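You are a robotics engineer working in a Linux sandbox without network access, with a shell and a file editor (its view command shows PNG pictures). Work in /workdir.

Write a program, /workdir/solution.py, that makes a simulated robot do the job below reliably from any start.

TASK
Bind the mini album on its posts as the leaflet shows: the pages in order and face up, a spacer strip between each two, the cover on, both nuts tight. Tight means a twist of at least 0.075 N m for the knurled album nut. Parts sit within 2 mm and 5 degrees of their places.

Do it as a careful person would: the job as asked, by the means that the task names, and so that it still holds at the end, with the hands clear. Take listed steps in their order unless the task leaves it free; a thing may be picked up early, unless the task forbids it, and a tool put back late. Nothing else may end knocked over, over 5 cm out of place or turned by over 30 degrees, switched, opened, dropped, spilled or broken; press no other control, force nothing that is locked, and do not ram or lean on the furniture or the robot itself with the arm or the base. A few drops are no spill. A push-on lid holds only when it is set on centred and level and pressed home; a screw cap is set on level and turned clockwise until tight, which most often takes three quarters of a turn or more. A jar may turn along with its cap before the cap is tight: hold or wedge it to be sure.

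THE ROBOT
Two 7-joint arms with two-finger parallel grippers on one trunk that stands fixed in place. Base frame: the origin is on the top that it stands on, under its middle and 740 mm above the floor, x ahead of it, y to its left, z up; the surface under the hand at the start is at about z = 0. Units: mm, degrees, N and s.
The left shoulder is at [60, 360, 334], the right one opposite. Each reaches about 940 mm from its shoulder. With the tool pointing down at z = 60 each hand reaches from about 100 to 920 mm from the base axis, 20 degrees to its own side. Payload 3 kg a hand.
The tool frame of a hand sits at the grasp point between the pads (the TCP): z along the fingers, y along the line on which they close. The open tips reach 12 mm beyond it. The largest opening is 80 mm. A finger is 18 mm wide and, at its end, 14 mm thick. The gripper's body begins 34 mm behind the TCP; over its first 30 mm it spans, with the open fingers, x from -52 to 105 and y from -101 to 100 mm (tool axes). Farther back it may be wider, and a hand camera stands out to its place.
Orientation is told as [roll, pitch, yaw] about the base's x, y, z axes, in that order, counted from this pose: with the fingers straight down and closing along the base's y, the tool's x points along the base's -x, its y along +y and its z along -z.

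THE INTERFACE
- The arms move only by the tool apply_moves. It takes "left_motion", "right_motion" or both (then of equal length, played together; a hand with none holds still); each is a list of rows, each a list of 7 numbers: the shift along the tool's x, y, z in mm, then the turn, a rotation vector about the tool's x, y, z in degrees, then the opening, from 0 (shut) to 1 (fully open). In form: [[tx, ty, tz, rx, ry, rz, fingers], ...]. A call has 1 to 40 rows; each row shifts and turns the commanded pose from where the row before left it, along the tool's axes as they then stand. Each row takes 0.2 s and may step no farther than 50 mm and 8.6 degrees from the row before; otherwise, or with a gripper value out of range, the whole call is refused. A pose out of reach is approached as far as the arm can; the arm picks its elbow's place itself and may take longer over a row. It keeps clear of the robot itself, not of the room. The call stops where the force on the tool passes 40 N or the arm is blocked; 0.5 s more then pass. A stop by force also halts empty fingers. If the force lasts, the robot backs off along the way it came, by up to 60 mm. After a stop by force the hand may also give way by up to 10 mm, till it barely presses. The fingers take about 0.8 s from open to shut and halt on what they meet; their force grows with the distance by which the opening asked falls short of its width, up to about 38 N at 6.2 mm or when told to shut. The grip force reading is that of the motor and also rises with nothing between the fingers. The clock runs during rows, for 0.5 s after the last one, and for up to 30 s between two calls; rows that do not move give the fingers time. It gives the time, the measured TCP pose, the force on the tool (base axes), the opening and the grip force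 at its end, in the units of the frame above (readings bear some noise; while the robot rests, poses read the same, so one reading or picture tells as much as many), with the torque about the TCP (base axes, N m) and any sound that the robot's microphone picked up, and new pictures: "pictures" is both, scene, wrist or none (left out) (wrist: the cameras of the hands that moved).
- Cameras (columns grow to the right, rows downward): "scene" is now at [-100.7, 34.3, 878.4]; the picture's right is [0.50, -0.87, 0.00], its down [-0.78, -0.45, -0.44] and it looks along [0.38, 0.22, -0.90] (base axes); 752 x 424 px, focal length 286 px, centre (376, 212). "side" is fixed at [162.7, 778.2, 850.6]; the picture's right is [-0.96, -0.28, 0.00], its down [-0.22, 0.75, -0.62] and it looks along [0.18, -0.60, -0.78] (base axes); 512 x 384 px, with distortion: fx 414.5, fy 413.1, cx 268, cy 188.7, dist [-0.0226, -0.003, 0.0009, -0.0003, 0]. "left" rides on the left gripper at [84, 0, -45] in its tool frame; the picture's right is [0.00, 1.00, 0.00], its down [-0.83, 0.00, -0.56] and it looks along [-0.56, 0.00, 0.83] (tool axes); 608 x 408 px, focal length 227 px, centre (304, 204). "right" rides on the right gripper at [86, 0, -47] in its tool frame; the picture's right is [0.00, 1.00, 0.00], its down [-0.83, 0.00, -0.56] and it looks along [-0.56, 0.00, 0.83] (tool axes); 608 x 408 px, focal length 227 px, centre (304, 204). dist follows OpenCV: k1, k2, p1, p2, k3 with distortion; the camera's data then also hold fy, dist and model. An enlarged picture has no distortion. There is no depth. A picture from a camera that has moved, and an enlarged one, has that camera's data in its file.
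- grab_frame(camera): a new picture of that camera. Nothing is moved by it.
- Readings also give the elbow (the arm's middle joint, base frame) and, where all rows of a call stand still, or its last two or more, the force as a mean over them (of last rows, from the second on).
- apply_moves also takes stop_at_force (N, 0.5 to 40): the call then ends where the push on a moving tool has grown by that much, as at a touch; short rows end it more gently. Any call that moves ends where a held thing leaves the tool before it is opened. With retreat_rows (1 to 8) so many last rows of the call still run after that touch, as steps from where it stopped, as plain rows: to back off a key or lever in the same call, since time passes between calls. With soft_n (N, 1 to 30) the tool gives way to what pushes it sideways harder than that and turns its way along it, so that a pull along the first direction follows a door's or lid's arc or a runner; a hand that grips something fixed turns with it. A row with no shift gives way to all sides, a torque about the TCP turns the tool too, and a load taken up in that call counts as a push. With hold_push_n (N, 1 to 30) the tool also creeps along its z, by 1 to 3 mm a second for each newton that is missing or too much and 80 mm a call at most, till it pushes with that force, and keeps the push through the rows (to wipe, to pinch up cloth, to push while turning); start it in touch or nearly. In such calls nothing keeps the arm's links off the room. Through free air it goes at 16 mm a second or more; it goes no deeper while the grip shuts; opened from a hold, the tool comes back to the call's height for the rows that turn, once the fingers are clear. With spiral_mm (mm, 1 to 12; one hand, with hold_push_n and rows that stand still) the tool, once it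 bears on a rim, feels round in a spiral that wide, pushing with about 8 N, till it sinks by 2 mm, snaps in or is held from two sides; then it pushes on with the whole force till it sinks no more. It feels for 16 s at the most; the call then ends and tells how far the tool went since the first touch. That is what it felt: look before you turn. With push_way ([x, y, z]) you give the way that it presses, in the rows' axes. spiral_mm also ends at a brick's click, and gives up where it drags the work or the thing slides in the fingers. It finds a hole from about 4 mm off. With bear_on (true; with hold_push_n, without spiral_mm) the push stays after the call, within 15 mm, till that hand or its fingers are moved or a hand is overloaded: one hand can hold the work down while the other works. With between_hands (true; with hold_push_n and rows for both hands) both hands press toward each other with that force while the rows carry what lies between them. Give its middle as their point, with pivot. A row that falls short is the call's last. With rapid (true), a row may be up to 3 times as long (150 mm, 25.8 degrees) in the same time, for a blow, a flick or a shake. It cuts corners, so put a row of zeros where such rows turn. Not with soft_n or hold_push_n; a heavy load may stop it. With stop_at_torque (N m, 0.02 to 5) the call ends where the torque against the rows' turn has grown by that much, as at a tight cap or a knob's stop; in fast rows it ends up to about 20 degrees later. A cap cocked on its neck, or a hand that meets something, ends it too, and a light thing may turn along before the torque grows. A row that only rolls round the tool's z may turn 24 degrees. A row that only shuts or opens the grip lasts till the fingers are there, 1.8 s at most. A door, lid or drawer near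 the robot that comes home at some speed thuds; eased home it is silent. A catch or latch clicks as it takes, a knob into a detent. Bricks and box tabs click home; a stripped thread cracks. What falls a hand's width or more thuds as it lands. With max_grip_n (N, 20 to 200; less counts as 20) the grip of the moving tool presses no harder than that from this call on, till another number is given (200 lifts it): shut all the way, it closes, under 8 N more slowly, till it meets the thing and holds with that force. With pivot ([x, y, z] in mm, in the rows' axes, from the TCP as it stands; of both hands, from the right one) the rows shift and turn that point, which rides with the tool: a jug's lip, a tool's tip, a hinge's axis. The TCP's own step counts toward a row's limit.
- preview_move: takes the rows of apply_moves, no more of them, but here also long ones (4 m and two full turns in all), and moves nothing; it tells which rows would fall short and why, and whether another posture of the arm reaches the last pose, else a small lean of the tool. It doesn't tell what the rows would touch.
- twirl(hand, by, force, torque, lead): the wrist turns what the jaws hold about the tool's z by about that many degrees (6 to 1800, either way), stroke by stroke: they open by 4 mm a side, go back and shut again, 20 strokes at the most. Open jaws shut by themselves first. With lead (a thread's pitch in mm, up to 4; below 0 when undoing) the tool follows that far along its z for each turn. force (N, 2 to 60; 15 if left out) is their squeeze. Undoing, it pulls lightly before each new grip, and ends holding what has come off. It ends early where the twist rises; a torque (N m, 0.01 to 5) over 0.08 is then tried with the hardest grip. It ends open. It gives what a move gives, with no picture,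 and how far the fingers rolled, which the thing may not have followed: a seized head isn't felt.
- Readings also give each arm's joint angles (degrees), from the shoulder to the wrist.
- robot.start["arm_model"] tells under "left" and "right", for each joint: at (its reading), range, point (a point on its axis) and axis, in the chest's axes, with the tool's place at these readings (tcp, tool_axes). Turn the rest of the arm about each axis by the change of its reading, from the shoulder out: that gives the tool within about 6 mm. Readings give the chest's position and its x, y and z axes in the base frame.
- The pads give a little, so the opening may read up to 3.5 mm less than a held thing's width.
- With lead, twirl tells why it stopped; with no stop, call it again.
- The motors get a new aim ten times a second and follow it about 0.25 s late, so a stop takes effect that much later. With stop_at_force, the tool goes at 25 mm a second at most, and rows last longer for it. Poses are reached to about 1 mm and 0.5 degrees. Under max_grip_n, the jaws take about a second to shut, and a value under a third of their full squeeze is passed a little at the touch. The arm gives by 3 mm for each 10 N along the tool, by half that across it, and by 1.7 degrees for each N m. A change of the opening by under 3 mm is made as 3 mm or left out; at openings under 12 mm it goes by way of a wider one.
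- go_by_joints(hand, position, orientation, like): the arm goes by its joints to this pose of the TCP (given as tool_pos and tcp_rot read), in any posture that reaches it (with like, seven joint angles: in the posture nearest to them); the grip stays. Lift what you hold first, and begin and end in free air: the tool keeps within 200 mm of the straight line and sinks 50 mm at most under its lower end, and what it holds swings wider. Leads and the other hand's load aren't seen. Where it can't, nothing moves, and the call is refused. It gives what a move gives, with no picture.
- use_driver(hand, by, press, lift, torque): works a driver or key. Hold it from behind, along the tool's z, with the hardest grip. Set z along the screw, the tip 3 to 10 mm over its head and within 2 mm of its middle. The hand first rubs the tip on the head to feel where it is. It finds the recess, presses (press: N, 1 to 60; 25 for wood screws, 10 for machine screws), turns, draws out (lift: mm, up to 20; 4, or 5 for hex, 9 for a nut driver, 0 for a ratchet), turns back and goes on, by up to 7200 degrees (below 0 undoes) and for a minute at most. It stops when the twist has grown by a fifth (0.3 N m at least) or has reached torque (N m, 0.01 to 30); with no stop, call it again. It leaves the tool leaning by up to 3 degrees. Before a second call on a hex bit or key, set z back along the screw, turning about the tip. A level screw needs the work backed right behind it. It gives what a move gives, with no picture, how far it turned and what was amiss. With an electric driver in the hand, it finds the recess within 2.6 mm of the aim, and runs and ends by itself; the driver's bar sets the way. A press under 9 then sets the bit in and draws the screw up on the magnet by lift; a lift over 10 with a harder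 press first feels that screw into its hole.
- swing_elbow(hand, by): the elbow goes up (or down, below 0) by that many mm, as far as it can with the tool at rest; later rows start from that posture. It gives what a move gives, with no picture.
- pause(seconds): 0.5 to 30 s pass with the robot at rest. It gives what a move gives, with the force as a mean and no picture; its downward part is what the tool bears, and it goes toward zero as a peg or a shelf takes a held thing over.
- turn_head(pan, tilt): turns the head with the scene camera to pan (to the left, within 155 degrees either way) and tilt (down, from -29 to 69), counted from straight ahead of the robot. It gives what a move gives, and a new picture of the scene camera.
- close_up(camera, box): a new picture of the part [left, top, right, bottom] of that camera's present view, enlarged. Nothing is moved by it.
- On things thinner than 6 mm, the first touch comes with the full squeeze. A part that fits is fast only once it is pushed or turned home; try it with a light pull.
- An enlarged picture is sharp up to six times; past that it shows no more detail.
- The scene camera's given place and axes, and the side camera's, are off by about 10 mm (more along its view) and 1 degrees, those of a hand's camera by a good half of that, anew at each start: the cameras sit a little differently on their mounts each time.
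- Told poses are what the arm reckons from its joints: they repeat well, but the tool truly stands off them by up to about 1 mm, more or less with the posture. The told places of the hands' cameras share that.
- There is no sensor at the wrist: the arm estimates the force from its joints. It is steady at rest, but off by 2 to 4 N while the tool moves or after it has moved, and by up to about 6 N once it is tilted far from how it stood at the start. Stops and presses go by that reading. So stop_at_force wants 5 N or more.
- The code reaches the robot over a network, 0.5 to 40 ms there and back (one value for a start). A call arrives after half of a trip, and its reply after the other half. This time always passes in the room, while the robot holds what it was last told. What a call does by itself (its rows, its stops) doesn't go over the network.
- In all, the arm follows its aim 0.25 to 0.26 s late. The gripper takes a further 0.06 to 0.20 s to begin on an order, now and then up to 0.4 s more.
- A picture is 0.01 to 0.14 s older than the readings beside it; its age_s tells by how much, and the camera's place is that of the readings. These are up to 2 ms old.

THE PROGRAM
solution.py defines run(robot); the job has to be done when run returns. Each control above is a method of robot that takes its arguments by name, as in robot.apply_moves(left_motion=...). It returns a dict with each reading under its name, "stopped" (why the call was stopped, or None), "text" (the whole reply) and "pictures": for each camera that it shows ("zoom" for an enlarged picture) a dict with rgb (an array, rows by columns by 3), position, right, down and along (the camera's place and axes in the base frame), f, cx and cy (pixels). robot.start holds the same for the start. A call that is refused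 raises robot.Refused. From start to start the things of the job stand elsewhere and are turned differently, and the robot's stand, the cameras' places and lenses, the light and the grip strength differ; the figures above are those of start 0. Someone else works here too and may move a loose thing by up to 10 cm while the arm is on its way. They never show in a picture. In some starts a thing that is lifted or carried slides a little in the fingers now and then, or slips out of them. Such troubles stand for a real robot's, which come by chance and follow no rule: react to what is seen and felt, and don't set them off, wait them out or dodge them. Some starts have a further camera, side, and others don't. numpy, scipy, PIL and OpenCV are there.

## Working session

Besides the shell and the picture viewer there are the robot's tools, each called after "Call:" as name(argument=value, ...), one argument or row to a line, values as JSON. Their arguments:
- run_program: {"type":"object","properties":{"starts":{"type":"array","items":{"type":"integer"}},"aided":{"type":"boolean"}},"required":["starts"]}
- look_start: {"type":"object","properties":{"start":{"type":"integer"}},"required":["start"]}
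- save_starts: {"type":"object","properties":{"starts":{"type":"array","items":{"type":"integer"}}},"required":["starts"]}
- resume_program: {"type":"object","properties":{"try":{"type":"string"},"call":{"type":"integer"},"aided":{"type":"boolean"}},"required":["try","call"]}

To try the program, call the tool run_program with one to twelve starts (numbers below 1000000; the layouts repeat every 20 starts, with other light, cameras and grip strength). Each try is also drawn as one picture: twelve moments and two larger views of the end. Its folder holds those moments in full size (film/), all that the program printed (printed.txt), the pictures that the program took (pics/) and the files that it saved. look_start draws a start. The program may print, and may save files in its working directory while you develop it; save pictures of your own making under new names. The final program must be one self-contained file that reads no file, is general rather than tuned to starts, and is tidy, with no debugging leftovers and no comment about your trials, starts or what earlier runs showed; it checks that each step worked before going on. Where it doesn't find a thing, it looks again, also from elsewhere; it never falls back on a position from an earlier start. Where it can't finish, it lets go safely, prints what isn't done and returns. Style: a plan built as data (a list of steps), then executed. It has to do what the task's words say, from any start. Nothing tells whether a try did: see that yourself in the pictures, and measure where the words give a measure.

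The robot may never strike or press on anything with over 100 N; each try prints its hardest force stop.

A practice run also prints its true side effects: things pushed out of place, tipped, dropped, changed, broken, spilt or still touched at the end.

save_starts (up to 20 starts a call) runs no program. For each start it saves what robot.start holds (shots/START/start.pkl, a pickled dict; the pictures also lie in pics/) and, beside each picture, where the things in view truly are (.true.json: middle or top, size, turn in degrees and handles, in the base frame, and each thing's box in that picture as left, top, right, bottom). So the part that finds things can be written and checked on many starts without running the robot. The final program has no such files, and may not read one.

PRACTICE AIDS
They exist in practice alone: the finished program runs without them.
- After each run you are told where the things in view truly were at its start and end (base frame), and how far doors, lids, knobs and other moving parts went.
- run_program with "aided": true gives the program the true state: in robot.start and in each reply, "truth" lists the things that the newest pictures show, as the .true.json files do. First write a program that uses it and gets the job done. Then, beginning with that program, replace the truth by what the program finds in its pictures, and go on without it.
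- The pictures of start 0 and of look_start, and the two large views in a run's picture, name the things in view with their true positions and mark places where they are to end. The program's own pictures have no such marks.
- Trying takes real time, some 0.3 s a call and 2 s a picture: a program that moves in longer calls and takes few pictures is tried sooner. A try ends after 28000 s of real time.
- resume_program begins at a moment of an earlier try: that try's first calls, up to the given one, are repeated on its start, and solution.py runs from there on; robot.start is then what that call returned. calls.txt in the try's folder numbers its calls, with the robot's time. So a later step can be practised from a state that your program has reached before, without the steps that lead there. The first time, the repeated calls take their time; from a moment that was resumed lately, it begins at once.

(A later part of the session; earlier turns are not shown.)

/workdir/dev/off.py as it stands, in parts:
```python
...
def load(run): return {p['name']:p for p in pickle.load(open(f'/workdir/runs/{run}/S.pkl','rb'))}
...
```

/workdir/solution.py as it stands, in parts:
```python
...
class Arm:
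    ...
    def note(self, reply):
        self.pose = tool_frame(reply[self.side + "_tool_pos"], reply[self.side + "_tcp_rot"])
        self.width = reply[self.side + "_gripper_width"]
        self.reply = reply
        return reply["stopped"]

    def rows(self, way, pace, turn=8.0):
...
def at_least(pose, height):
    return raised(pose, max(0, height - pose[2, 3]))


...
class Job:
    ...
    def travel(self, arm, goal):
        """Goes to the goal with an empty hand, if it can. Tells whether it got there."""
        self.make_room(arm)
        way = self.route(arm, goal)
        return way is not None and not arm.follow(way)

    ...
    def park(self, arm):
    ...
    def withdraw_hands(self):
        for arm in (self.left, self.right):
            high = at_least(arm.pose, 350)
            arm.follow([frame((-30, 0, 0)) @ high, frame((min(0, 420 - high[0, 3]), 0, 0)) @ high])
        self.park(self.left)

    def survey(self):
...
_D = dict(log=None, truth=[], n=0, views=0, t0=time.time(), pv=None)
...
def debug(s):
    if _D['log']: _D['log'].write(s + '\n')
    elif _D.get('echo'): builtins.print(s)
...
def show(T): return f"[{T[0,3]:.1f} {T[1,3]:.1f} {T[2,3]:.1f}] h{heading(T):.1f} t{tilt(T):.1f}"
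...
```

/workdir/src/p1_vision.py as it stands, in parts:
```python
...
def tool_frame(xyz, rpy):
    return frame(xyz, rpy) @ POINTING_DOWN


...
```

```bash
cd /workdir; ls runs/013_start8 | head -30; head -5 runs/013_start8/calls.txt | cut -c1-300; sed -n 1,29p runs/013_start8/pv.txt | cut -c1-260; echo; grep -n "Step 6" -A14 runs/013_start6/pv.txt | cut -c1-260; python3 - <<'E'
import pickle
s=pickle.load(open('/workdir/shots/0/start.pkl','rb'))
import pprint; pprint.pprint(s['arm_model'],width=200)
E
```

```text
calls.txt
ck03.pkl
ck04.pkl
ck05.pkl
ck06.pkl
d000_album.jpg
film
film.png
log.txt
pics
printed.txt
pv.txt
solution.py
views.pkl
1 1.8 s apply_moves
2 3.7 s apply_moves
3 3.7 s preview_move
4 5.8 s apply_moves
5 5.8 s preview_move
Step 1: draw the hands back
left 3 [330.0 620.0 300.0] h45.0 t0.0 every row is in reach
Step 2: find the board and the parts
right 3 [380.0 120.0 300.0] h-0.0 t25.0 every row is in reach
Step 3: read the leaflet
right 3 [385.0 230.0 280.0] h-0.0 t45.0 every row is in reach
The leaflet's order: blue, pink, green, yellow, purple
Step 4: calibrate the right camera
right 4 [341.6 82.4 90.4] h90.0 t0.0 every row is in reach
right 3 [341.6 117.4 80.4] h90.0 t30.0 every row is in reach
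right 3 [286.6 92.4 80.4] h90.0 t0.0 every row is in reach
right 3 [391.6 92.4 80.4] h90.0 t0.0 every row is in reach
right 3 [341.6 67.4 100.4] h90.0 t20.0 every row is in reach
right 3 [341.6 52.4 170.4] h90.0 t0.0 every row is in reach
right 4 [341.6 82.4 90.4] h175.0 t0.0 every row is in reach
right 5 [346.6 82.4 90.4] h-0.0 t0.0 every row is in reach
right 4 [341.6 82.4 90.4] h-90.0 t0.0 every row is in reach
Step 5: calibrate the left camera
right 3 [330.0 -620.0 300.0] h-45.0 t0.0 every row is in reach
left 3 [340.4 460.0 89.5] h90.0 t0.0 every row is in reach
left 3 [340.4 495.0 79.5] h90.0 t30.0 every row is in reach
left 3 [285.4 470.0 79.5] h90.0 t0.0 every row is in reach
left 3 [390.4 470.0 79.5] h90.0 t0.0 every row is in reach
left 3 [340.4 445.0 99.5] h90.0 t20.0 every row is in reach
left 3 [340.4 430.0 169.5] h90.0 t0.0 every row is in reach
left 4 [340.4 460.0 89.5] h175.0 t0.0 every row is in reach
left 5 [345.4 460.0 89.5] h-0.0 t0.0 every row is in reach
left 4 [340.4 460.0 89.5] h-90.0 t0.0 every row is in reach
Step 6: find the posts

28:Step 6: find the posts
29-left 5 [330.0 620.0 300.0] h45.0 t0.0 every row is in reach
30-right 5 [220.3 270.4 102.0] h88.3 t0.0 right hand would fall short: row 2, 3, 4, 5 (row 2: the arm would meet the robot's body; short by 38.0 mm and 6.0 degrees; no clear posture reaches the last pose from here; it does with the tool turned by [11.0, 10.0, 
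31-right 5 [219.7 250.4 102.0] h88.3 t0.0 right hand would fall short: row 2, 3, 4, 5 (row 2: the arm would meet the robot's body; short by 47.0 mm and 7.0 degrees; another posture of the arm reaches the last pose)
32-right 6 [219.7 250.4 102.0] h88.3 t0.0 right hand would fall short: row 5, 6 (row 5: the arm would meet the robot's body; short by 215.0 mm and 31.0 degrees; another posture of the arm reaches the last pose)
33-right 7 [219.7 250.4 102.0] h88.3 t0.0 right hand would fall short: row 4, 5, 6, 7 (row 4: the arm would meet the other arm; short by 154.0 mm and 18.0 degrees; another posture of the arm reaches the last pose)
34-right 6 [219.7 250.4 102.0] h88.3 t0.0 right hand would fall short: row 3, 4, 5, 6 (row 3: the arm would meet the robot's body; short by 205.0 mm and 52.0 degrees; another posture of the arm reaches the last pose)
35-right 7 [219.7 250.4 102.0] h88.3 t0.0 right hand would fall short: row 4, 5, 6, 7 (row 4: the arm would meet the robot's body; short by 62.0 mm and 15.0 degrees; another posture of the arm reaches the last pose)
36-right 8 [219.7 250.4 102.0] h88.3 t0.0 right hand would fall short: row 4, 5, 6, 7, 8 (row 4: the arm would meet the robot's body; short by 108.0 mm and 21.0 degrees; another posture of the arm reaches the last pose)
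37-right 5 [219.1 230.4 102.0] h88.3 t0.0 right hand would fall short: row 2, 3, 4, 5 (row 2: the arm would meet the robot's body; short by 49.0 mm and 7.0 degrees; another posture of the arm reaches the last pose)
38-right 6 [219.1 230.4 102.0] h88.3 t0.0 right hand would fall short: row 5, 6 (row 5: the arm would meet the robot's body; short by 187.0 mm and 27.0 degrees; another posture of the arm reaches the last pose)
39-right 7 [219.1 230.4 102.0] h88.3 t0.0 right hand would fall short: row 4, 5, 6, 7 (row 4: the arm would meet the other arm; short by 141.0 mm and 17.0 degrees; another posture of the arm reaches the last pose)
40-right 6 [219.1 230.4 102.0] h88.3 t0.0 right hand would fall short: row 3, 4, 5, 6 (row 3: the arm would meet the robot's body; short by 202.0 mm and 52.0 degrees; another posture of the arm reaches the last pose)
41-right 7 [219.1 230.4 102.0] h88.3 t0.0 right hand would fall short: row 4, 5, 6, 7 (row 4: the arm would meet the robot's body; short by 60.0 mm and 15.0 degrees; another posture of the arm reaches the last pose)
42-right 8 [219.1 230.4 102.0] h88.3 t0.0 right hand would fall short: row 4, 5, 6, 7, 8 (row 4: the arm would meet the robot's body; short by 103.0 mm and 21.0 degrees; another posture of the arm reaches the last pose)
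{'left': {'at': [-9.46, -3.43, 29.21, 134.69, 2.28, 48.42, 18.21],
          'axis': [[0.0, 0.0, -1.0], [-0.1644, 0.9864, 0.0], [0.059, 0.0098, -0.9982], [0.3369, 0.9411, 0.0292], [-0.7095, 0.2334, 0.6649], [0.312, 0.9501, -0.0006], [0.0017, 0.0, 1.0]],
          'point': [[60.0, 360.0, 0.0], [60.0, 360.0, 0.0], [41.3, 356.9, 315.5], [118.9, 329.0, 319.8], [442.4, 219.2, 126.0], [442.4, 219.2, 126.0], [525.8, 191.7, 18.9]],
          'range': [[-164.0, 164.0], [-99.0, 99.0], [-164.0, 164.0], [6.0, 174.0], [-164.0, 164.0], [-33.0, 179.0], [-209.0, 119.0]],
          'slides': [False, False, False, False, False, False, False],
          'tcp': [525.6, 191.7, -81.1],
          'tool_axes': [[-1.0, -0.0006, 0.0017], [-0.0006, 1.0, 0.0], [-0.0017, 0.0, -1.0]]},
 'right': {'at': [4.85, 5.38, 3.5, 121.61, -0.46, 53.01, 8.61],
           'axis': [[0.0, 0.0, 1.0], [-0.0846, 0.9964, 0.0], [0.0933, 0.0079, 0.9956], [-0.1449, 0.9894, 0.0057], [0.79, 0.1192, -0.6014], [-0.1497, 0.9887, -0.0008], [0.0004, -0.0007, -1.0]],
           'point': [[60.0, -360.0, 0.0], [60.0, -360.0, 0.0], [89.5, -357.5, 314.6], [170.8, -345.5, 306.9], [523.3, -293.0, 141.9], [523.3, -293.0, 141.9], [610.3, -279.9, 34.9]],
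           'range': [[-164.0, 164.0], [-99.0, 99.0], [-164.0, 164.0], [6.0, 174.0], [-164.0, 164.0], [-33.0, 179.0], [-209.0, 119.0]],
           'slides': [False, False, False, False, False, False, False],
           'tcp': [610.4, -279.9, -65.1],
           'tool_axes': [[-1.0, 0.0, -0.0004], [0.0, 1.0, -0.0007], [0.0004, -0.0007, -1.0]]}}
```

```bash
cd /workdir; for s in 6 8 17 18 0 19; do echo "== $s: previews $(grep -c . runs/013_start$s/pv.txt), fails $(grep -c 'fall short' runs/013_start$s/pv.txt)"; done; grep -n "Step 6" -A70 runs/013_start6/pv.txt | tail -55 | sed 's/right hand would fall short://; s/the arm would meet//; s/another posture of the arm reaches the last pose/AP/; s/no clear posture reaches the last pose from here/NCP/' | cut -c1-200; sed -n 69,200p runs/013_start8/pv.txt | grep -n "in reach" | head
```

```text
== 6: previews 375, fails 147
== 8: previews 126, fails 85
== 17: previews 783, fails 565
== 18: previews 309, fails 101
== 0: previews 230, fails 43
== 19: previews 404, fails 269
44-right 6 [282.2 268.5 102.0] h88.3 t0.0  row 5, 6 (row 5:  the other arm; short by 210.0 mm and 30.0 degrees; AP)
45-right 7 [282.2 268.5 102.0] h88.3 t0.0  row 4, 5, 6, 7 (row 4:  the other arm; short by 114.0 mm and 13.0 degrees; AP)
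46-right 6 [282.2 268.5 102.0] h88.3 t0.0  row 3, 4, 5, 6 (row 3:  the robot's body; short by 64.0 mm and 16.0 degrees; AP)
47-right 7 [282.2 268.5 102.0] h88.3 t0.0  row 4, 5, 6, 7 (row 4:  the robot's body; short by 61.0 mm and 15.0 degrees; AP)
48-right 8 [282.2 268.5 102.0] h88.3 t0.0  row 4, 5, 6, 7, 8 (row 4:  the robot's body; short by 104.0 mm and 21.0 degrees; AP)
49-right 5 [281.6 248.5 102.0] h88.3 t0.0  row 4 (row 4:  the robot's body; short by 174.0 mm and 26.0 degrees; AP)
50-right 6 [281.6 248.5 102.0] h88.3 t0.0  row 5 (row 5:  the other arm; short by 184.0 mm and 27.0 degrees; AP)
51-right 7 [281.6 248.5 102.0] h88.3 t0.0  row 4, 5, 6, 7 (row 4:  the other arm; short by 131.0 mm and 16.0 degrees; AP)
52-right 6 [281.6 248.5 102.0] h88.3 t0.0  row 3, 4, 5, 6 (row 3:  the robot's body; short by 60.0 mm and 15.0 degrees; AP)
53-right 7 [281.6 248.5 102.0] h88.3 t0.0  row 4, 5, 6, 7 (row 4:  the robot's body; short by 57.0 mm and 14.0 degrees; AP)
54-right 8 [281.6 248.5 102.0] h88.3 t0.0  row 4, 5, 6, 7, 8 (row 4:  the robot's body; short by 100.0 mm and 20.0 degrees; AP)
55-right 5 [281.0 228.5 102.0] h88.3 t0.0  row 4 (row 4:  the robot's body; short by 150.0 mm and 23.0 degrees; AP)
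56-right 6 [281.0 228.5 102.0] h88.3 t0.0  row 5 (row 5:  the other arm; short by 159.0 mm and 24.0 degrees; AP)
57-right 7 [281.0 228.5 102.0] h88.3 t0.0  row 4, 5, 6, 7 (row 4:  the other arm; short by 118.0 mm and 14.0 degrees; AP)
58-right 6 [281.0 228.5 102.0] h88.3 t0.0  row 3, 4, 5, 6 (row 3:  the robot's body; short by 55.0 mm and 14.0 degrees; AP)
59-right 7 [281.0 228.5 102.0] h88.3 t0.0  row 4, 5, 6, 7 (row 4:  the robot's body; short by 54.0 mm and 14.0 degrees; AP)
60-right 8 [281.0 228.5 102.0] h88.3 t0.0  row 4, 5, 6, 7, 8 (row 4:  the robot's body; short by 95.0 mm and 20.0 degrees; AP)
61-right 5 [362.6 81.2 100.3] h90.0 t0.0 every row is in reach
62-right 3 [424.6 81.1 100.3] h90.0 t0.0 every row is in reach
63-right 4 [331.0 211.0 300.0] h-0.0 t25.0  row 2, 3 (row 2:  the other arm; short by 32.0 mm and 12.0 degrees; NCP; it does with the tool turned by [0.0, 15.0, 0.0] degrees about the base axes)
64-right 5 [330.0 -620.0 300.0] h-45.0 t0.0 every row is in reach
65-left 3 [351.0 531.0 300.0] h-0.0 t25.0 every row is in reach
66-left 3 [330.0 620.0 300.0] h45.0 t0.0 every row is in reach
67-right 5 [363.1 84.1 103.3] h89.6 t0.0 every row is in reach
68-right 3 [425.1 83.7 103.3] h89.6 t0.0 every row is in reach
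69-right 3 [220.5 273.9 97.8] h89.6 t0.0  row 2, 3 (row 2:  the robot's body; short by 23.0 mm and 0.0 degrees; NCP; it does with the tool turned by [11.0, 11.0, 0.0] degrees about the base axes)
70-right 3 [220.3 253.9 97.8] h89.6 t0.0 every row is in reach
71-right 3 [282.5 273.4 97.8] h89.6 t0.0 every row is in reach
72-Step 7: put on page 1
73-right 4 [289.7 80.6 27.2] h89.8 t2.1 every row is in reach
74-right 7 [229.6 271.0 23.7] h90.0 t0.0  row 6, 7 (row 6:  the robot's body; short by 3.0 mm and 0.0 degrees; NCP; it does with the tool turned by [0.0, 15.0, 0.0] degrees about the base axes)
75-right 4 [289.6 65.6 26.6] h89.8 t2.1 every row is in reach
76-right 7 [229.6 256.0 23.7] h90.0 t0.0 every row is in reach
77-right 3 [289.6 65.6 88.6] h89.8 t2.1 every row is in reach
78-right 4 [289.9 65.8 25.0] h90.0 t0.1 every row is in reach
79-right 7 [229.6 256.0 23.7] h90.0 t0.0 every row is in reach
80-right 3 [229.6 256.2 73.1] h90.0 t0.3 every row is in reach
81-right 2 [229.8 255.6 24.4] h89.9 t0.4 every row is in reach
82-right 3 [218.1 271.0 92.2] h90.0 t0.0  row 2 (row 2:  the robot's body; short by 12.0 mm and 0.0 degrees; NCP; it does with the tool turned by [11.0, 11.0, 0.0] degrees about the base axes)
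83-right 3 [218.1 251.0 92.2] h90.0 t0.0 every row is in reach
84-right 3 [280.1 271.1 92.2] h90.0 t0.0 every row is in reach
85-Step 8: put on spacer 1
86-right 5 [284.4 -73.4 25.6] h0.1 t2.6 every row is in reach
87-right 9 [248.1 271.1 26.7] h89.8 t0.0 every row is in reach
88-right 4 [284.4 -73.4 87.6] h0.1 t2.6 every row is in reach
89-right 4 [284.9 -73.8 25.6] h0.0 t0.5 every row is in reach
90-right 8 [248.1 271.1 26.7] h89.8 t0.0 every row is in reach
91-right 4 [248.1 271.3 73.9] h89.8 t0.1 every row is in reach
92-right 2 [248.3 270.9 27.9] h89.9 t0.1 every row is in reach
93-right 3 [218.1 271.2 92.2] h89.8 t0.0  row 2 (row 2:  the robot's body; short by 17.0 mm and 0.0 degrees; NCP; it does with the tool turned by [0.0, 15.0, 0.0] degrees about the base axes)
94-right 3 [218.0 251.2 92.2] h89.8 t0.0 every row is in reach
95-right 3 [280.1 271.0 92.2] h89.8 t0.0 every row is in reach
96-Step 9: put on page 2
97-right 4 [205.5 457.7 28.7] h90.1 t0.2  row 2, 3, 4 (row 2:  the robot's body; short by 151.0 mm and 0.0 degrees; NCP)
98-right 4 [205.6 442.7 28.7] h90.1 t0.2  row 2, 3, 4 (row 2:  the robot's body; short by 138.0 mm and 0.0 degrees; NCP)
8:right 4 [476.2 40.5 99.9] h89.6 t0.0 every row is in reach
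10:right 5 [330.0 -620.0 300.0] h-45.0 t0.0 every row is in reach
11:left 3 [404.0 537.0 300.0] h-0.0 t25.0 every row is in reach
12:left 3 [330.0 620.0 300.0] h45.0 t0.0 every row is in reach
25:right 5 [413.8 48.6 108.3] h90.1 t0.0 every row is in reach
54:right 5 [330.0 -620.0 300.0] h-45.0 t0.0 every row is in reach
55:left 3 [404.0 537.0 300.0] h-0.0 t25.0 every row is in reach
58:left 3 [330.0 620.0 300.0] h45.0 t0.0 every row is in reach
```

```bash
cd /workdir; grep -n "out of reach" -B22 runs/013_start17/pv.txt | head -70 | sed 's/right hand would fall short://; s/the arm would meet//; s/another posture of the arm reaches the last pose/AP/; s/no clear posture reaches the last pose from here/NCP/' | cut -c1-200; dev/lg 013_start17 "Step 8" 40
```

```text
126-right 4 [293.6 -12.3 24.5] h89.9 t0.3 every row is in reach
127-right 7 [249.3 177.8 26.7] h89.9 t0.0  row 6, 7 (row 6: joint 1, 2 at its end (1 is at the shoulder); short by 82.0 mm and 0.0 degrees; AP)
128-right 8 [249.3 177.8 26.7] h89.9 t0.0  row 7, 8 (row 7: joint 1, 2 at its end (1 is at the shoulder); short by 86.0 mm and 0.0 degrees; AP)
129-right 9 [249.3 177.8 26.7] h89.9 t0.0  row 7, 8, 9 (row 7: joint 1, 2 at its end (1 is at the shoulder); short by 66.0 mm and 0.0 degrees; AP)
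130-right 6 [293.6 -12.3 24.5] h-90.1 t0.3 every row is in reach
131-right 11 [249.5 261.8 26.7] h89.9 t0.0  row 8, 9, 10, 11 (row 8: joint 7 at its end (1 is at the shoulder); short by 13.0 mm and 8.0 degrees; AP)
132-right 12 [249.5 261.8 26.7] h89.9 t0.0  row 9, 10, 11, 12 (row 9: joint 7 at its end (1 is at the shoulder); short by 45.0 mm and 22.0 degrees; AP)
133-right 13 [249.5 261.8 26.7] h89.9 t0.0  row 9, 10, 11, 12, 13 (row 9: joint 7 at its end (1 is at the shoulder); short by 54.0 mm and 20.0 degrees; AP)
134-right 12 [249.5 261.8 26.7] h89.9 t0.0  row 9, 10, 11, 12 (row 9: joint 1, 2 at its end (1 is at the shoulder); short by 24.0 mm and 15.0 degrees; AP)
135-right 13 [249.5 261.8 26.7] h89.9 t0.0  row 11, 12, 13 (row 11: joint 1, 2 at its end (1 is at the shoulder); short by 74.0 mm and 35.0 degrees; AP)
136-right 14 [249.5 261.8 26.7] h89.9 t0.0  row 10, 11, 12, 13, 14 (row 10: joint 1, 2 at its end (1 is at the shoulder); short by 34.0 mm and 14.0 degrees; AP)
137-right 4 [293.7 71.7 24.2] h89.9 t0.3 every row is in reach
138-right 7 [249.5 261.8 26.7] h89.9 t0.0  row 6, 7 (row 6: joint 1, 2 at its end (1 is at the shoulder); short by 165.0 mm and 0.0 degrees; AP)
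139-right 8 [249.5 261.8 26.7] h89.9 t0.0  row 7, 8 (row 7: joint 1, 2 at its end (1 is at the shoulder); short by 178.0 mm and 0.0 degrees; AP)
140-right 9 [249.5 261.8 26.7] h89.9 t0.0  row 7, 8, 9 (row 7: joint 1, 2 at its end (1 is at the shoulder); short by 150.0 mm and 0.0 degrees; AP)
141-right 6 [293.7 71.7 24.2] h-90.1 t0.3 every row is in reach
142-right 11 [249.3 177.8 26.7] h89.9 t0.0  row 8, 9, 10, 11 (row 8: joint 1, 2, 7 at its end (1 is at the shoulder); short by 7.0 mm and 9.0 degrees; AP)
143-right 12 [249.3 177.8 26.7] h89.9 t0.0  row 8, 9, 10, 11, 12 (row 8: joint 7 at its end (1 is at the shoulder); short by 19.0 mm and 15.0 degrees; AP)
144-right 13 [249.3 177.8 26.7] h89.9 t0.0  row 8, 9, 10, 11, 12, 13 (row 8: joint 7 at its end (1 is at the shoulder); short by 6.0 mm and 4.0 degrees; AP)
145-right 12 [249.3 177.8 26.7] h89.9 t0.0  row 9, 10, 11, 12 (row 9: joint 1, 2 at its end (1 is at the shoulder); short by 25.0 mm and 37.0 degrees; AP)
146-right 13 [249.3 177.8 26.7] h89.9 t0.0  row 11, 12, 13 (row 11: joint 1, 2 at its end (1 is at the shoulder); short by 44.0 mm and 33.0 degrees; AP)
147-right 14 [249.3 177.8 26.7] h89.9 t0.0  row 10, 11, 12, 13, 14 (row 10: joint 1, 2 at its end (1 is at the shoulder); short by 33.0 mm and 19.0 degrees; AP)
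148:  Trying again: the spacer lies out of reach
--
241-right 8 [292.9 57.6 28.5] h-90.0 t0.3  row 5, 6, 7, 8 (row 5: joint 1, 7 at its end (1 is at the shoulder); short by 9.0 mm and 8.0 degrees; AP)
242-right 7 [292.9 57.6 28.5] h-90.0 t0.3 every row is in reach
243-right 12 [249.3 191.8 26.7] h89.9 t0.0  row 9, 10, 11, 12 (row 9: joint 1, 7 at its end (1 is at the shoulder); short by 7.0 mm and 8.0 degrees; AP)
244-right 13 [249.3 191.8 26.7] h89.9 t0.0  row 9, 10, 11, 12, 13 (row 9: joint 7 at its end (1 is at the shoulder); short by 16.0 mm and 12.0 degrees; AP)
245-right 14 [249.3 191.8 26.7] h89.9 t0.0  row 10, 11, 12, 13, 14 (row 10: joint 7 at its end (1 is at the shoulder); short by 34.0 mm and 19.0 degrees; AP)
246-right 13 [249.3 191.8 26.7] h89.9 t0.0  row 10, 11, 12, 13 (row 10: joint 1, 2 at its end (1 is at the shoulder); short by 26.0 mm and 30.0 degrees; AP)
247-right 14 [249.3 191.8 26.7] h89.9 t0.0  row 12, 13, 14 (row 12: joint 1, 2 at its end (1 is at the shoulder); short by 48.0 mm and 34.0 degrees; AP)
248-right 15 [249.3 191.8 26.7] h89.9 t0.0  row 11, 12, 13, 14, 15 (row 11: joint 1, 2 at its end (1 is at the shoulder); short by 36.0 mm and 19.0 degrees; AP)
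249-right 4 [292.9 -12.4 28.7] h90.0 t0.3 every row is in reach
250-right 7 [249.3 177.8 26.7] h89.9 t0.0  row 6, 7 (row 6: joint 1, 2 at its end (1 is at the shoulder); short by 83.0 mm and 0.0 degrees; AP)
251-right 8 [249.3 177.8 26.7] h89.9 t0.0  row 7, 8 (row 7: joint 1, 2 at its end (1 is at the shoulder); short by 88.0 mm and 0.0 degrees; AP)
252-right 9 [249.3 177.8 26.7] h89.9 t0.0  row 7, 8, 9 (row 7: joint 1, 2 at its end (1 is at the shoulder); short by 67.0 mm and 0.0 degrees; AP)
253-right 6 [292.9 -12.4 28.7] h-90.0 t0.3  row 3, 4, 5, 6 (row 3: joint 1, 7 at its end (1 is at the shoulder); short by 1.0 mm and 6.0 degrees; AP)
254-right 7 [292.9 -12.4 28.7] h-90.0 t0.3  row 5, 6, 7 (row 5: joint 1, 7 at its end (1 is at the shoulder); short by 51.0 mm and 55.0 degrees; AP)
255-right 8 [292.9 -12.4 28.7] h-90.0 t0.3  row 6, 7, 8 (row 6: joint 1, 7 at its end (1 is at the shoulder); short by 60.0 mm and 54.0 degrees; AP)
256-right 7 [292.9 -12.4 28.7] h-90.0 t0.3 every row is in reach
257-right 12 [249.5 261.8 26.7] h89.9 t0.0  row 9, 10, 11, 12 (row 9: joint 7 at its end (1 is at the shoulder); short by 13.0 mm and 8.0 degrees; AP)
258-right 13 [249.5 261.8 26.7] h89.9 t0.0  row 10, 11, 12, 13 (row 10: joint 7 at its end (1 is at the shoulder); short by 46.0 mm and 21.0 degrees; AP)
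259-right 14 [249.5 261.8 26.7] h89.9 t0.0  row 10, 11, 12, 13, 14 (row 10: joint 7 at its end (1 is at the shoulder); short by 54.0 mm and 20.0 degrees; AP)
260-right 13 [249.5 261.8 26.7] h89.9 t0.0  row 10, 11, 12, 13 (row 10: joint 1, 2 at its end (1 is at the shoulder); short by 25.0 mm and 15.0 degrees; AP)
261-right 14 [249.5 261.8 26.7] h89.9 t0.0  row 12, 13, 14 (row 12: joint 1, 2 at its end (1 is at the shoulder); short by 75.0 mm and 36.0 degrees; AP)
262-right 15 [249.5 261.8 26.7] h89.9 t0.0  row 11, 12, 13, 14, 15 (row 11: joint 1, 2 at its end (1 is at the shoulder); short by 36.0 mm and 14.0 degrees; AP)
263:  Trying again: the spacer lies out of reach
--
454-right 8 [249.4 247.8 26.7] h89.9 t0.0  row 7, 8 (row 7: joint 1, 2 at its end (1 is at the shoulder); short by 164.0 mm and 0.0 degrees; AP)
455-right 9 [249.4 247.8 26.7] h89.9 t0.0  row 7, 8, 9 (row 7: joint 1, 2 at its end (1 is at the shoulder); short by 138.0 mm and 0.0 degrees; AP)
456-right 6 [293.4 -12.5 33.4] h-89.9 t0.5  row 3, 4, 5, 6 (row 3: joint 1, 7 at its end (1 is at the shoulder); short by 2.0 mm and 3.0 degrees; AP)
457-right 7 [293.4 -12.5 33.4] h-89.9 t0.5  row 5, 6, 7 (row 5: joint 1, 7 at its end (1 is at the shoulder); short by 49.0 mm and 53.0 degrees; AP)
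458-right 8 [293.4 -12.5 33.4] h-89.9 t0.5  row 6, 7, 8 (row 6: joint 1, 7 at its end (1 is at the shoulder); short by 57.0 mm and 52.0 degrees; AP)
459-right 7 [293.4 -12.5 33.4] h-89.9 t0.5 every row is in reach
460-right 12 [249.5 261.8 26.7] h89.9 t0.0  row 9, 10, 11, 12 (row 9: joint 7 at its end (1 is at the shoulder); short by 13.0 mm and 9.0 degrees; AP)
461-right 13 [249.5 261.8 26.7] h89.9 t0.0  row 10, 11, 12, 13 (row 10: joint 7 at its end (1 is at the shoulder); short by 46.0 mm and 22.0 degrees; AP)
462-right 14 [249.5 261.8 26.7] h89.9 t0.0  row 10, 11, 12, 13, 14 (row 10: joint 7 at its end (1 is at the shoulder); short by 55.0 mm and 21.0 degrees; AP)
463-right 13 [249.5 261.8 26.7] h89.9 t0.0  row 10, 11, 12, 13 (row 10: joint 1, 2 at its end (1 is at the shoulder); short by 25.0 mm and 15.0 degrees; AP)
464-right 14 [249.5 261.8 26.7] h89.9 t0.0  row 12, 13, 14 (row 12: joint 1, 2 at its end (1 is at the shoulder); short by 74.0 mm and 35.0 degrees; AP)
465-right 15 [249.5 261.8 26.7] h89.9 t0.0  row 11, 12, 13, 14, 15 (row 11: joint 1, 2 at its end (1 is at the shoulder); short by 36.0 mm and 14.0 degrees; AP)
466-right 6 [293.4 57.5 32.9] h-89.9 t0.5  row 3, 4, 5, 6 (row 3: joint 1, 7 at its end (1 is at the shoulder); short by 3.0 mm and 15.0 degrees; AP)
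467-right 7 [293.4 57.5 32.9] h-89.9 t0.5  row 4, 5, 6, 7 (row 4: joint 1, 7 at its end (1 is at the shoulder); short by 5.0 mm and 6.0 degrees; AP)
468-right 8 [293.4 57.5 32.9] h-89.9 t0.5  row 5, 6, 7, 8 (row 5: joint 1, 7 at its end (1 is at the shoulder); short by 8.0 mm and 7.0 degrees; AP)
469-right 7 [293.4 57.5 32.9] h-89.9 t0.5 every row is in reach
470-right 12 [249.3 191.8 26.7] h89.9 t0.0  row 9, 10, 11, 12 (row 9: joint 1, 7 at its end (1 is at the shoulder); short by 7.0 mm and 9.0 degrees; AP)
471-right 13 [249.3 191.8 26.7] h89.9 t0.0  row 9, 10, 11, 12, 13 (row 9: joint 7 at its end (1 is at the shoulder); short by 16.0 mm and 12.0 degrees; AP)
472-right 14 [249.3 191.8 26.7] h89.9 t0.0  row 10, 11, 12, 13, 14 (row 10: joint 7 at its end (1 is at the shoulder); short by 34.0 mm and 19.0 degrees; AP)
473-right 13 [249.3 191.8 26.7] h89.9 t0.0  row 10, 11, 12, 13 (row 10: joint 1, 2 at its end (1 is at the shoulder); short by 25.0 mm and 30.0 degrees; AP)
474-right 14 [249.3 191.8 26.7] h89.9 t0.0  row 12, 13, 14 (row 12: joint 1, 2 at its end (1 is at the shoulder); short by 47.0 mm and 32.0 degrees; AP)
475-right 15 [249.3 191.8 26.7] h89.9 t0.0  row 11, 12, 13, 14, 15 (row 11: joint 1, 2 at its end (1 is at the shoulder); short by 35.0 mm and 19.0 degrees; AP)
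Step 8: put on spacer 1   [218s]
  choice left grip (0, 0, 90) direct False goal [291.5 29.5 24.9] h89.9 t0.0
  look spacer [283.5 513.5 18.0] h-90.1 t2.5  TRUE [285.0, 515.0, 16.0] y0.0 t0 z[14.0, 18.0]
  choice left grip (0, 0, 90) direct False goal [291.5 29.5 24.9] h89.9 t0.0
  close spacer [283.5 513.5 18.1] h-90.1 t0.7 s 0.97  TRUE [285.0, 515.0, 16.0] y0.0 t0 z[14.0, 18.0]
  grip overlap 7.0 width 16.3 hand [284.1 513.5 23.1] h-0.1 t0.2
  held spacer s 0.99 change [-1.24  0.34 -0.35  0.26 -0.04 -0.12] at [290.0 30.4 43.6] h0.1 t0.6  TRUE [292.0, 31.0, 42.0] y90.0 t1 z[39.0, 45.0]
    stopped left [293.3 29.2 22.7] h89.9 t0.5 w 16.3: force row 7
  choice right grip (0, 0, 90) direct True goal [249.4 219.8 26.7] h89.9 t0.0
  look spacer [293.7 29.7 17.9] h-0.1 t0.3  TRUE [294.0, 31.0, 16.0] y90.0 t0 z[14.0, 18.0]
  Trying again: the spacer lies out of reach   [276s]
  choice left grip (0, 0, 90) direct False goal [291.5 29.5 24.9] h89.9 t0.0
  look spacer [283.9 563.7 18.0] h-90.2 t0.8  TRUE [285.0, 565.0, 16.0] y0.0 t0 z[14.0, 18.0]
  choice left grip (0, 0, 90) direct False goal [291.5 29.5 24.9] h89.9 t0.0
  close spacer [283.9 563.7 17.9] h-90.2 t0.5 s 0.98  TRUE [285.0, 565.0, 16.0] y0.0 t0 z[14.0, 18.0]
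  grip overlap 6.3 width 16.3 hand [284.3 563.8 23.5] h0.1 t0.2
  held spacer s 0.99 change [-0.95  0.18 -0.22  0.05 -0.02 -0.29] at [288.8 29.2 42.3] h-0.7 t0.1  TRUE [290.0, 30.0, 41.0] y90.0 t0 z[38.0, 43.0]
    stopped left [292.5 29.8 30.0] h90.1 t0.1 w 16.3: force row 5
  choice right grip (0, 0, 90) direct True goal [249.4 219.8 26.7] h89.9 t0.0
  look spacer [292.8 29.6 22.1] h0.0 t0.3  TRUE [293.0, 31.0, 20.0] y90.0 t0 z[18.0, 22.0]
  Trying again: the spacer lies out of reach   [340s]
  choice left grip (0, 0, 90) direct False goal [291.5 29.5 24.9] h89.9 t0.0
  look spacer [283.2 -76.0 18.1] h-90.2 t1.4  TRUE [285.0, -75.0, 16.0] y0.0 t0 z[14.0, 18.0]
  choice left grip (0, 0, 90) direct False goal [291.5 29.5 24.9] h89.9 t0.0
  close spacer [283.3 -75.8 17.6] h-90.1 t0.8 s 0.98  TRUE [285.0, -75.0, 16.0] y0.0 t0 z[14.0, 18.0]
  grip overlap 7.0 width 16.3 hand [283.9 -75.5 22.6] h-0.2 t0.2
  held spacer s 0.98 change [-1.28  0.14 -0.13  0.08 -0.03  0.  ] at [289.5 29.9 43.8] h0.0 t0.3  TRUE [291.0, 31.0, 43.0] y90.0 t0 z[40.0, 45.0]
    stopped left [292.7 30.5 34.3] h89.9 t0.2 w 16.3: force row 3
  choice right grip (0, 0, 90) direct True goal [249.4 219.8 26.7] h89.9 t0.0
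  look spacer [293.4 29.4 26.6] h0.1 t0.5  TRUE [293.0, 30.0, 25.0] y90.0 t0 z[22.0, 27.0]
  Trying again: the spacer lies out of reach   [427s]
  choice left grip (0, 0, 90) direct False goal [291.5 29.5 24.9] h89.9 t0.0
  look spacer [283.2 -125.8 17.9] h-90.1 t1.1  TRUE [285.0, -125.0, 16.0] y0.0 t0 z[14.0, 18.0]
  choice left grip (0, 0, 90) direct False goal [291.5 29.5 24.9] h89.9 t0.0
  close spacer [283.3 -125.9 17.7] h-90.1 t0.7 s 0.97  TRUE [285.0, -125.0, 16.0] y0.0 t0 z[14.0, 18.0]
  grip overlap 6.8 width 16.3 hand [283.7 -126.3 23.0] h-0.0 t0.2
  held spacer s 1.00 change [-1.12 -0.07 -0.5   0.01  0.51 -0.18] at [291.1 29.4 44.3] h-0.5 t0.5  TRUE [293.0, 30.0, 43.0] y90.0 t1 z[40.0, 46.0]
    stopped left [292.8 29.8 38.5] h90.0 t0.7 w 16.3: force row 2
  choice right grip (0, 0, 90) direct True goal [249.4 219.8 26.7] h89.9 t0.0
  look spacer [293.3 29.4 30.5] h0.0 t0.4  TRUE [293.0, 30.0, 29.0] y90.0 t0 z[27.0, 31.0]
```

```bash
cd /workdir; cat > dev/exp_post.py <<'E'
exec(open('/workdir/src/p1_vision.py').read()) if False else None
E
python3 - <<'E'
src=''.join(open(f'/workdir/src/{n}.py').read() for n in ('p1_vision','p2_arm','p3_job','dbg'))
src+='''
def run(robot):
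    _D['log'] = open('log.txt', 'w', buffering=1)
    job = Job(robot); job.withdraw_hands(); job.survey()
    R, L = job.right, job.left
    def J(a, tag): debug(f"{tag:28s} {show(a.pose)} J {a.reply[a.side + '_joint angles']} E {a.reply[a.side + '_elbow']} t {a.reply['time']}")
    def pv(a, way):
        t = robot.preview_move(**{a.side + "_motion": a.rows(way, 2000, 180)})["text"]
        return 'ok' if 'every row' in t else t.split('short:')[-1][:130]
    def go(a, xyz, rpy, tag=''):
        ok = job.travel(a, tool_frame(xyz, rpy)); J(a, f'{tag} travel {ok}')
    def gbj(a, xyz, rpy, like):
        try:
            a.note(robot.go_by_joints(hand=a.side, position=list(xyz), orientation=list(rpy), **({'like': like} if like else {})))
            J(a, f'gbj {like}')
        except robot.Refused as e: debug(f'gbj {like} refused {e}')
        a.parked = False
    targets = [(249, 270, 27), (218, 250, 92), (280, 270, 92), (248, 310, 60), (229, 256, 24)]
    def probe(a):
        for t in targets:
            g = tool_frame(t, (0, 0, 90)); debug(f'      {t} ' + pv(a, [at_least(g, a.pose[2, 3]), g]))
    J(R, 'survey'); J(L, 'left parked')
    go(R, (340, 80, 90), (0, 0, 90)); probe(R)
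    go(R, (340, 80, 90), (0, 0, 175)); go(R, (340, 80, 90), (0, 0, 0)); go(R, (340, 80, 90), (0, 0, -90))
    job.park(R); J(R, 'parked')
    go(R, (293, 30, 90), (0, 0, 90)); probe(R)
    job.park(R); J(R, 'parked')
    go(R, (293, 30, 90), (0, 0, 90)); probe(R)
    for j3 in (0, -30, 30):
        gbj(R, (350, 30, 200), (0, 0, 90), [53 - j3, 5, j3, 130, 0, 50, -30]); probe(R)
        go(R, (249, 270, 90), (0, 0, 90)); go(R, (285, -75, 90), (0, 0, 0)); go(R, (249, 270, 90), (0, 0, 90))
        job.park(R); J(R, 'parked')
        go(R, (293, 30, 90), (0, 0, 90)); probe(R)
'''
open('/workdir/solution.py','w').write(src)
E
python3 -c "import solution"
```

```text
(no output)
```

Call:
run_program(
  starts=[6],
  aided=true,
)

```text
start 6: the program ran to its end; ended at 118 s after 104 calls; force stops 0; side effects: none; picture: runs/016_start6/film.png
truly, at the start (base frame, mm): blue album page middle [290.0, 80.0, 18.0], turned -90.0 degrees; spacer strip middle [285.0, 565.0, 16.0], turned 0.0 degrees; pink album page middle [205.0, 460.0, 18.0], turned -90.0 degrees; spacer strip middle [285.0, -25.0, 16.0], turned 0.0 degrees; green album page middle [375.0, 460.0, 18.0], turned -90.0 degrees; spacer strip middle [285.0, 615.0, 16.0], turned 0.0 degrees; yellow album page middle [205.0, 80.0, 18.0], turned -90.0 degrees; spacer strip middle [285.0, -75.0, 16.0], turned 0.0 degrees; purple album page middle [290.0, 460.0, 16.0], turned -90.0 degrees; rose-print album cover middle [375.0, 80.0, 16.0], turned -90.0 degrees; knurled album nut middle [330.0, 310.0, 12.0], turned -90.0 degrees; knurled album nut middle [330.0, 230.0, 12.0], turned -90.0 degrees; mini album leaflet middle [564.0, 252.0, 133.0], turned -92.0 degrees; grey craft board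 middle [300.0, 270.0, 7.0], turned -90.0 degrees; keepsake lid middle [540.0, -350.0, 19.0], turned -90.0 degrees; album back with posts middle [230.0, 270.0, 30.0], turned -90.0 degrees
truly, at the end (base frame, mm): blue album page middle [290.0, 80.0, 18.0], turned -90.0 degrees; spacer strip middle [285.0, 565.0, 16.0], turned 0.0 degrees; pink album page middle [205.0, 460.0, 18.0], turned -90.0 degrees; spacer strip middle [282.0, -24.0, 16.0], turned -2.0 degrees; green album page middle [375.0, 460.0, 18.0], turned -90.0 degrees; spacer strip middle [285.0, 615.0, 16.0], turned 0.0 degrees; yellow album page middle [205.0, 80.0, 18.0], turned -90.0 degrees; spacer strip middle [285.0, -75.0, 16.0], turned 0.0 degrees; purple album page middle [290.0, 460.0, 16.0], turned -90.0 degrees; rose-print album cover middle [375.0, 80.0, 16.0], turned -90.0 degrees; knurled album nut middle [330.0, 310.0, 12.0], turned -90.0 degrees; knurled album nut middle [330.0, 230.0, 12.0], turned -90.0 degrees; grey craft board middle [300.0, 270.0, 7.0], turned -90.0 degrees; album back with posts middle [230.0, 270.0, 30.0], turned -90.0 degrees; mini album leaflet middle [564.0, 252.0, 133.0], turned -92.0 degrees; keepsake box middle [295.0, -350.0, 24.0], turned -90.0 degrees
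```

```bash
cd /workdir; grep -v "seen\|view" runs/016_start6/log.txt | sed 's/the arm would meet//; s/another posture of the arm reaches the last pose/AP/; s/no clear posture reaches the last pose from here/NCP/' | cut -c1-210
```

```text
  board [ 144. -110.] [440. 636.]
survey                       [380.1 119.8 300.3] h0.1 t25.3 J [38.2, 16.4, 13.2, 101.0, 16.1, 79.7, 46.1] E [179.0, -241.9, 614.1] t 8.0
left parked                  [330.5 620.0 300.0] h45.0 t0.2 J [-31.3, -29.0, -12.2, 151.9, -7.1, 56.9, 6.9] E [-19.1, 332.2, 649.9] t 6.1
 travel True                 [339.8 80.4 89.7] h90.0 t0.3 J [36.6, 21.6, 19.5, 132.7, -15.7, 27.5, -21.2] E [195.2, -225.9, 599.2] t 16.5
      (249, 270, 27) ok
      (218, 250, 92) ok
      (280, 270, 92) ok
      (248, 310, 60)  row 1, 2 (row 1:  the robot's body; short by 13.0 mm and 0.0 degrees; no clear posture reaches the last pose fr
      (229, 256, 24) ok
 travel True                 [341.0 80.4 90.3] h175.1 t0.4 J [21.0, 25.0, 34.1, 131.3, -27.5, 31.0, -98.3] E [225.9, -246.9, 591.0] t 19.8
 travel True                 [340.5 80.2 90.4] h-0.4 t0.4 J [54.1, 20.1, 3.2, 133.1, -2.8, 26.5, 60.0] E [165.1, -207.2, 602.2] t 25.6
 travel True                 [340.6 80.6 90.3] h-90.1 t0.4 J [107.8, 30.9, -47.4, 130.2, 41.9, 35.1, 118.6] E [53.9, -141.0, 577.0] t 28.9
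parked                       [331.1 -620.9 303.3] h-44.8 t0.2 J [96.4, 35.9, -142.1, 150.6, 24.0, 61.4, -18.6] E [96.0, -223.0, 628.1] t 33.6
 travel True                 [294.9 30.3 86.8] h89.8 t0.4 J [137.0, 46.6, -70.9, 139.7, 68.6, 47.1, -76.2] E [-68.0, -134.1, 532.2] t 38.2
      (249, 270, 27) ok
      (218, 250, 92) ok
      (280, 270, 92) ok
      (248, 310, 60)  row 1, 2 (row 1:  the other arm; short by 34.0 mm and 0.0 degrees; no clear posture reaches the last pose from 
      (229, 256, 24) ok
parked                       [331.8 -620.1 300.6] h-44.8 t0.0 J [78.3, 47.5, -126.8, 149.2, 39.2, 69.3, -30.9] E [165.2, -178.3, 584.1] t 42.9
 travel True                 [293.6 30.5 89.7] h90.1 t0.0 J [137.6, 46.3, -71.6, 139.9, 68.4, 47.6, -76.5] E [-69.0, -136.0, 534.0] t 47.6
      (249, 270, 27) ok
      (218, 250, 92) ok
      (280, 270, 92) ok
      (248, 310, 60)  row 1, 2 (row 1:  the other arm; short by 36.0 mm and 0.0 degrees; no clear posture reaches the last pose from 
      (229, 256, 24) ok
gbj [53, 5, 0, 130, 0, 50, -30] [350.2 30.3 200.5] h90.1 t0.2 J [59.7, 1.1, -6.3, 138.9, -0.2, 40.1, -36.6] E [112.0, -288.9, 647.7] t 50.6
      (249, 270, 27)  row 1 (row 1:  the other arm; short by 15.0 mm and 0.0 degrees; another posture of the arm reaches the last pos
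      (218, 250, 92)  row 1 (row 1:  the other arm; short by 21.0 mm and 0.0 degrees; another posture of the arm reaches the last pos
      (280, 270, 92) ok
      (248, 310, 60)  row 1, 2 (row 1:  the other arm; short by 50.0 mm and 0.0 degrees; no clear posture reaches the last pose from 
      (229, 256, 24)  row 1 (row 1:  the other arm; short by 20.0 mm and 0.0 degrees; another posture of the arm reaches the last pos
 travel True                 [249.5 270.4 89.8] h90.0 t0.1 J [59.2, 38.6, 15.3, 101.7, -14.2, 41.5, -8.0] E [174.0, -126.1, 530.9] t 53.7
 travel True                 [284.1 -75.5 90.2] h-0.2 t0.0 J [52.6, 2.2, -0.7, 162.7, 0.0, 15.1, 52.0] E [118.1, -285.9, 647.1] t 57.0
 travel True                 [248.1 270.2 90.9] h90.3 t0.2 J [57.4, 38.9, 17.5, 101.6, -16.7, 42.1, -6.6] E [179.0, -127.9, 530.8] t 60.4
parked                       [327.6 -620.9 297.1] h-45.3 t0.4 J [-144.9, 77.8, 117.0, 146.2, -60.6, 94.4, 50.7] E [-144.1, -593.1, 436.9] t 67.0
 travel True                 [291.8 30.0 88.3] h90.0 t0.2 J [-23.1, 57.5, 76.0, 139.3, -76.5, 57.5, 18.0] E [346.9, -394.9, 486.8] t 71.8
      (249, 270, 27) ok
      (218, 250, 92) ok
      (280, 270, 92) ok
      (248, 310, 60)  row 1, 2 (row 1:  the robot's body; short by 15.0 mm and 0.0 degrees; no clear posture reaches the last pose fr
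      (229, 256, 24) ok
gbj [83, 5, -30, 130, 0, 50, -30] [350.2 30.2 200.2] h89.9 t0.1 J [73.6, 1.2, -20.2, 138.9, 0.6, 40.2, -37.0] E [111.1, -288.0, 648.2] t 75.5
      (249, 270, 27)  row 1, 2 (row 1:  the other arm; short by 11.0 mm and 0.0 degrees; another posture of the arm reaches the last 
      (218, 250, 92)  row 1 (row 1:  the other arm; short by 21.0 mm and 0.0 degrees; another posture of the arm reaches the last pos
      (280, 270, 92) ok
      (248, 310, 60)  row 1, 2 (row 1:  the other arm; short by 37.0 mm and 0.0 degrees; no clear posture reaches the last pose from 
      (229, 256, 24)  row 1 (row 1:  the other arm; short by 27.0 mm and 0.0 degrees; another posture of the arm reaches the last pos
 travel True                 [248.1 269.7 90.0] h89.9 t0.2 J [58.1, 38.8, 16.6, 101.7, -15.5, 42.0, -6.9] E [177.1, -127.1, 530.8] t 79.2
 travel True                 [286.1 -75.0 88.0] h0.1 t0.6 J [50.8, 2.8, 0.7, 162.7, -0.6, 13.8, 52.0] E [121.1, -282.8, 645.9] t 82.5
 travel True                 [248.4 270.4 90.1] h90.3 t0.4 J [58.2, 38.9, 16.5, 101.5, -14.9, 41.9, -7.8] E [177.0, -127.0, 529.9] t 85.8
parked                       [325.7 -620.8 299.4] h-45.2 t0.2 J [-16.3, -32.5, -27.4, 152.2, -16.6, 58.4, 14.2] E [-54.1, -365.9, 640.1] t 91.8
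 travel True                 [293.9 29.8 89.0] h90.1 t0.3 J [51.2, 12.9, 7.1, 145.8, -3.6, 21.5, -28.6] E [146.1, -235.9, 624.0] t 96.5
      (249, 270, 27) ok
      (218, 250, 92) ok
      (280, 270, 92) ok
      (248, 310, 60)  row 1, 2 (row 1:  the robot's body; short by 24.0 mm and 0.0 degrees; no clear posture reaches the last pose fr
      (229, 256, 24) ok
gbj [23, 5, 30, 130, 0, 50, -30] [350.1 29.6 200.0] h90.1 t0.0 J [34.6, 1.1, 18.7, 139.0, -0.5, 39.9, -36.3] E [113.9, -290.0, 648.0] t 97.9
      (249, 270, 27)  row 1 (row 1:  the other arm; short by 11.0 mm and 0.0 degrees; another posture of the arm reaches the last pos
      (218, 250, 92)  row 1 (row 1:  the other arm; short by 21.0 mm and 0.0 degrees; another posture of the arm reaches the last pos
      (280, 270, 92) ok
      (248, 310, 60)  row 1, 2 (row 1:  the other arm; short by 34.0 mm and 0.0 degrees; no clear posture reaches the last pose from 
      (229, 256, 24)  row 1 (row 1:  the other arm; short by 20.0 mm and 0.0 degrees; another posture of the arm reaches the last pos
 travel True                 [249.2 271.4 89.5] h90.1 t0.1 J [53.9, 40.1, 21.3, 101.1, -20.2, 42.7, -4.4] E [190.0, -130.0, 525.9] t 100.4
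 travel True                 [284.1 -75.5 89.8] h-0.2 t0.4 J [44.1, 2.3, 7.4, 162.8, 0.1, 14.8, 51.7] E [119.9, -287.0, 646.0] t 103.8
 travel True                 [249.1 270.0 87.8] h90.2 t0.2 J [54.1, 39.9, 21.0, 101.5, -20.3, 42.3, -4.4] E [190.2, -130.0, 526.9] t 107.1
parked                       [327.4 -619.6 303.3] h-45.1 t0.4 J [-89.2, -39.6, 42.6, 151.0, 29.0, 63.2, -22.7] E [114.2, -204.1, 616.0] t 113.5
 travel True                 [291.4 30.0 91.3] h90.1 t0.4 J [-41.3, -47.4, 107.3, 140.0, 69.0, 49.0, -76.6] E [-75.1, -136.0, 529.9] t 118.0
      (249, 270, 27)  row 1, 2 (row 1:  the other arm; short by 49.0 mm and 0.0 degrees; another posture of the arm reaches the last 
      (218, 250, 92)  row 1, 2 (row 1:  the other arm; short by 35.0 mm and 0.0 degrees; another posture of the arm reaches the last 
      (280, 270, 92)  row 1, 2 (row 1:  the other arm; short by 36.0 mm and 0.0 degrees; another posture of the arm reaches the last 
      (248, 310, 60)  row 1, 2 (row 1:  the other arm; short by 95.0 mm and 0.0 degrees; no clear posture reaches the last pose from 
      (229, 256, 24)  row 1, 2 (row 1:  the other arm; short by 47.0 mm and 0.0 degrees; another posture of the arm reaches the last 
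```

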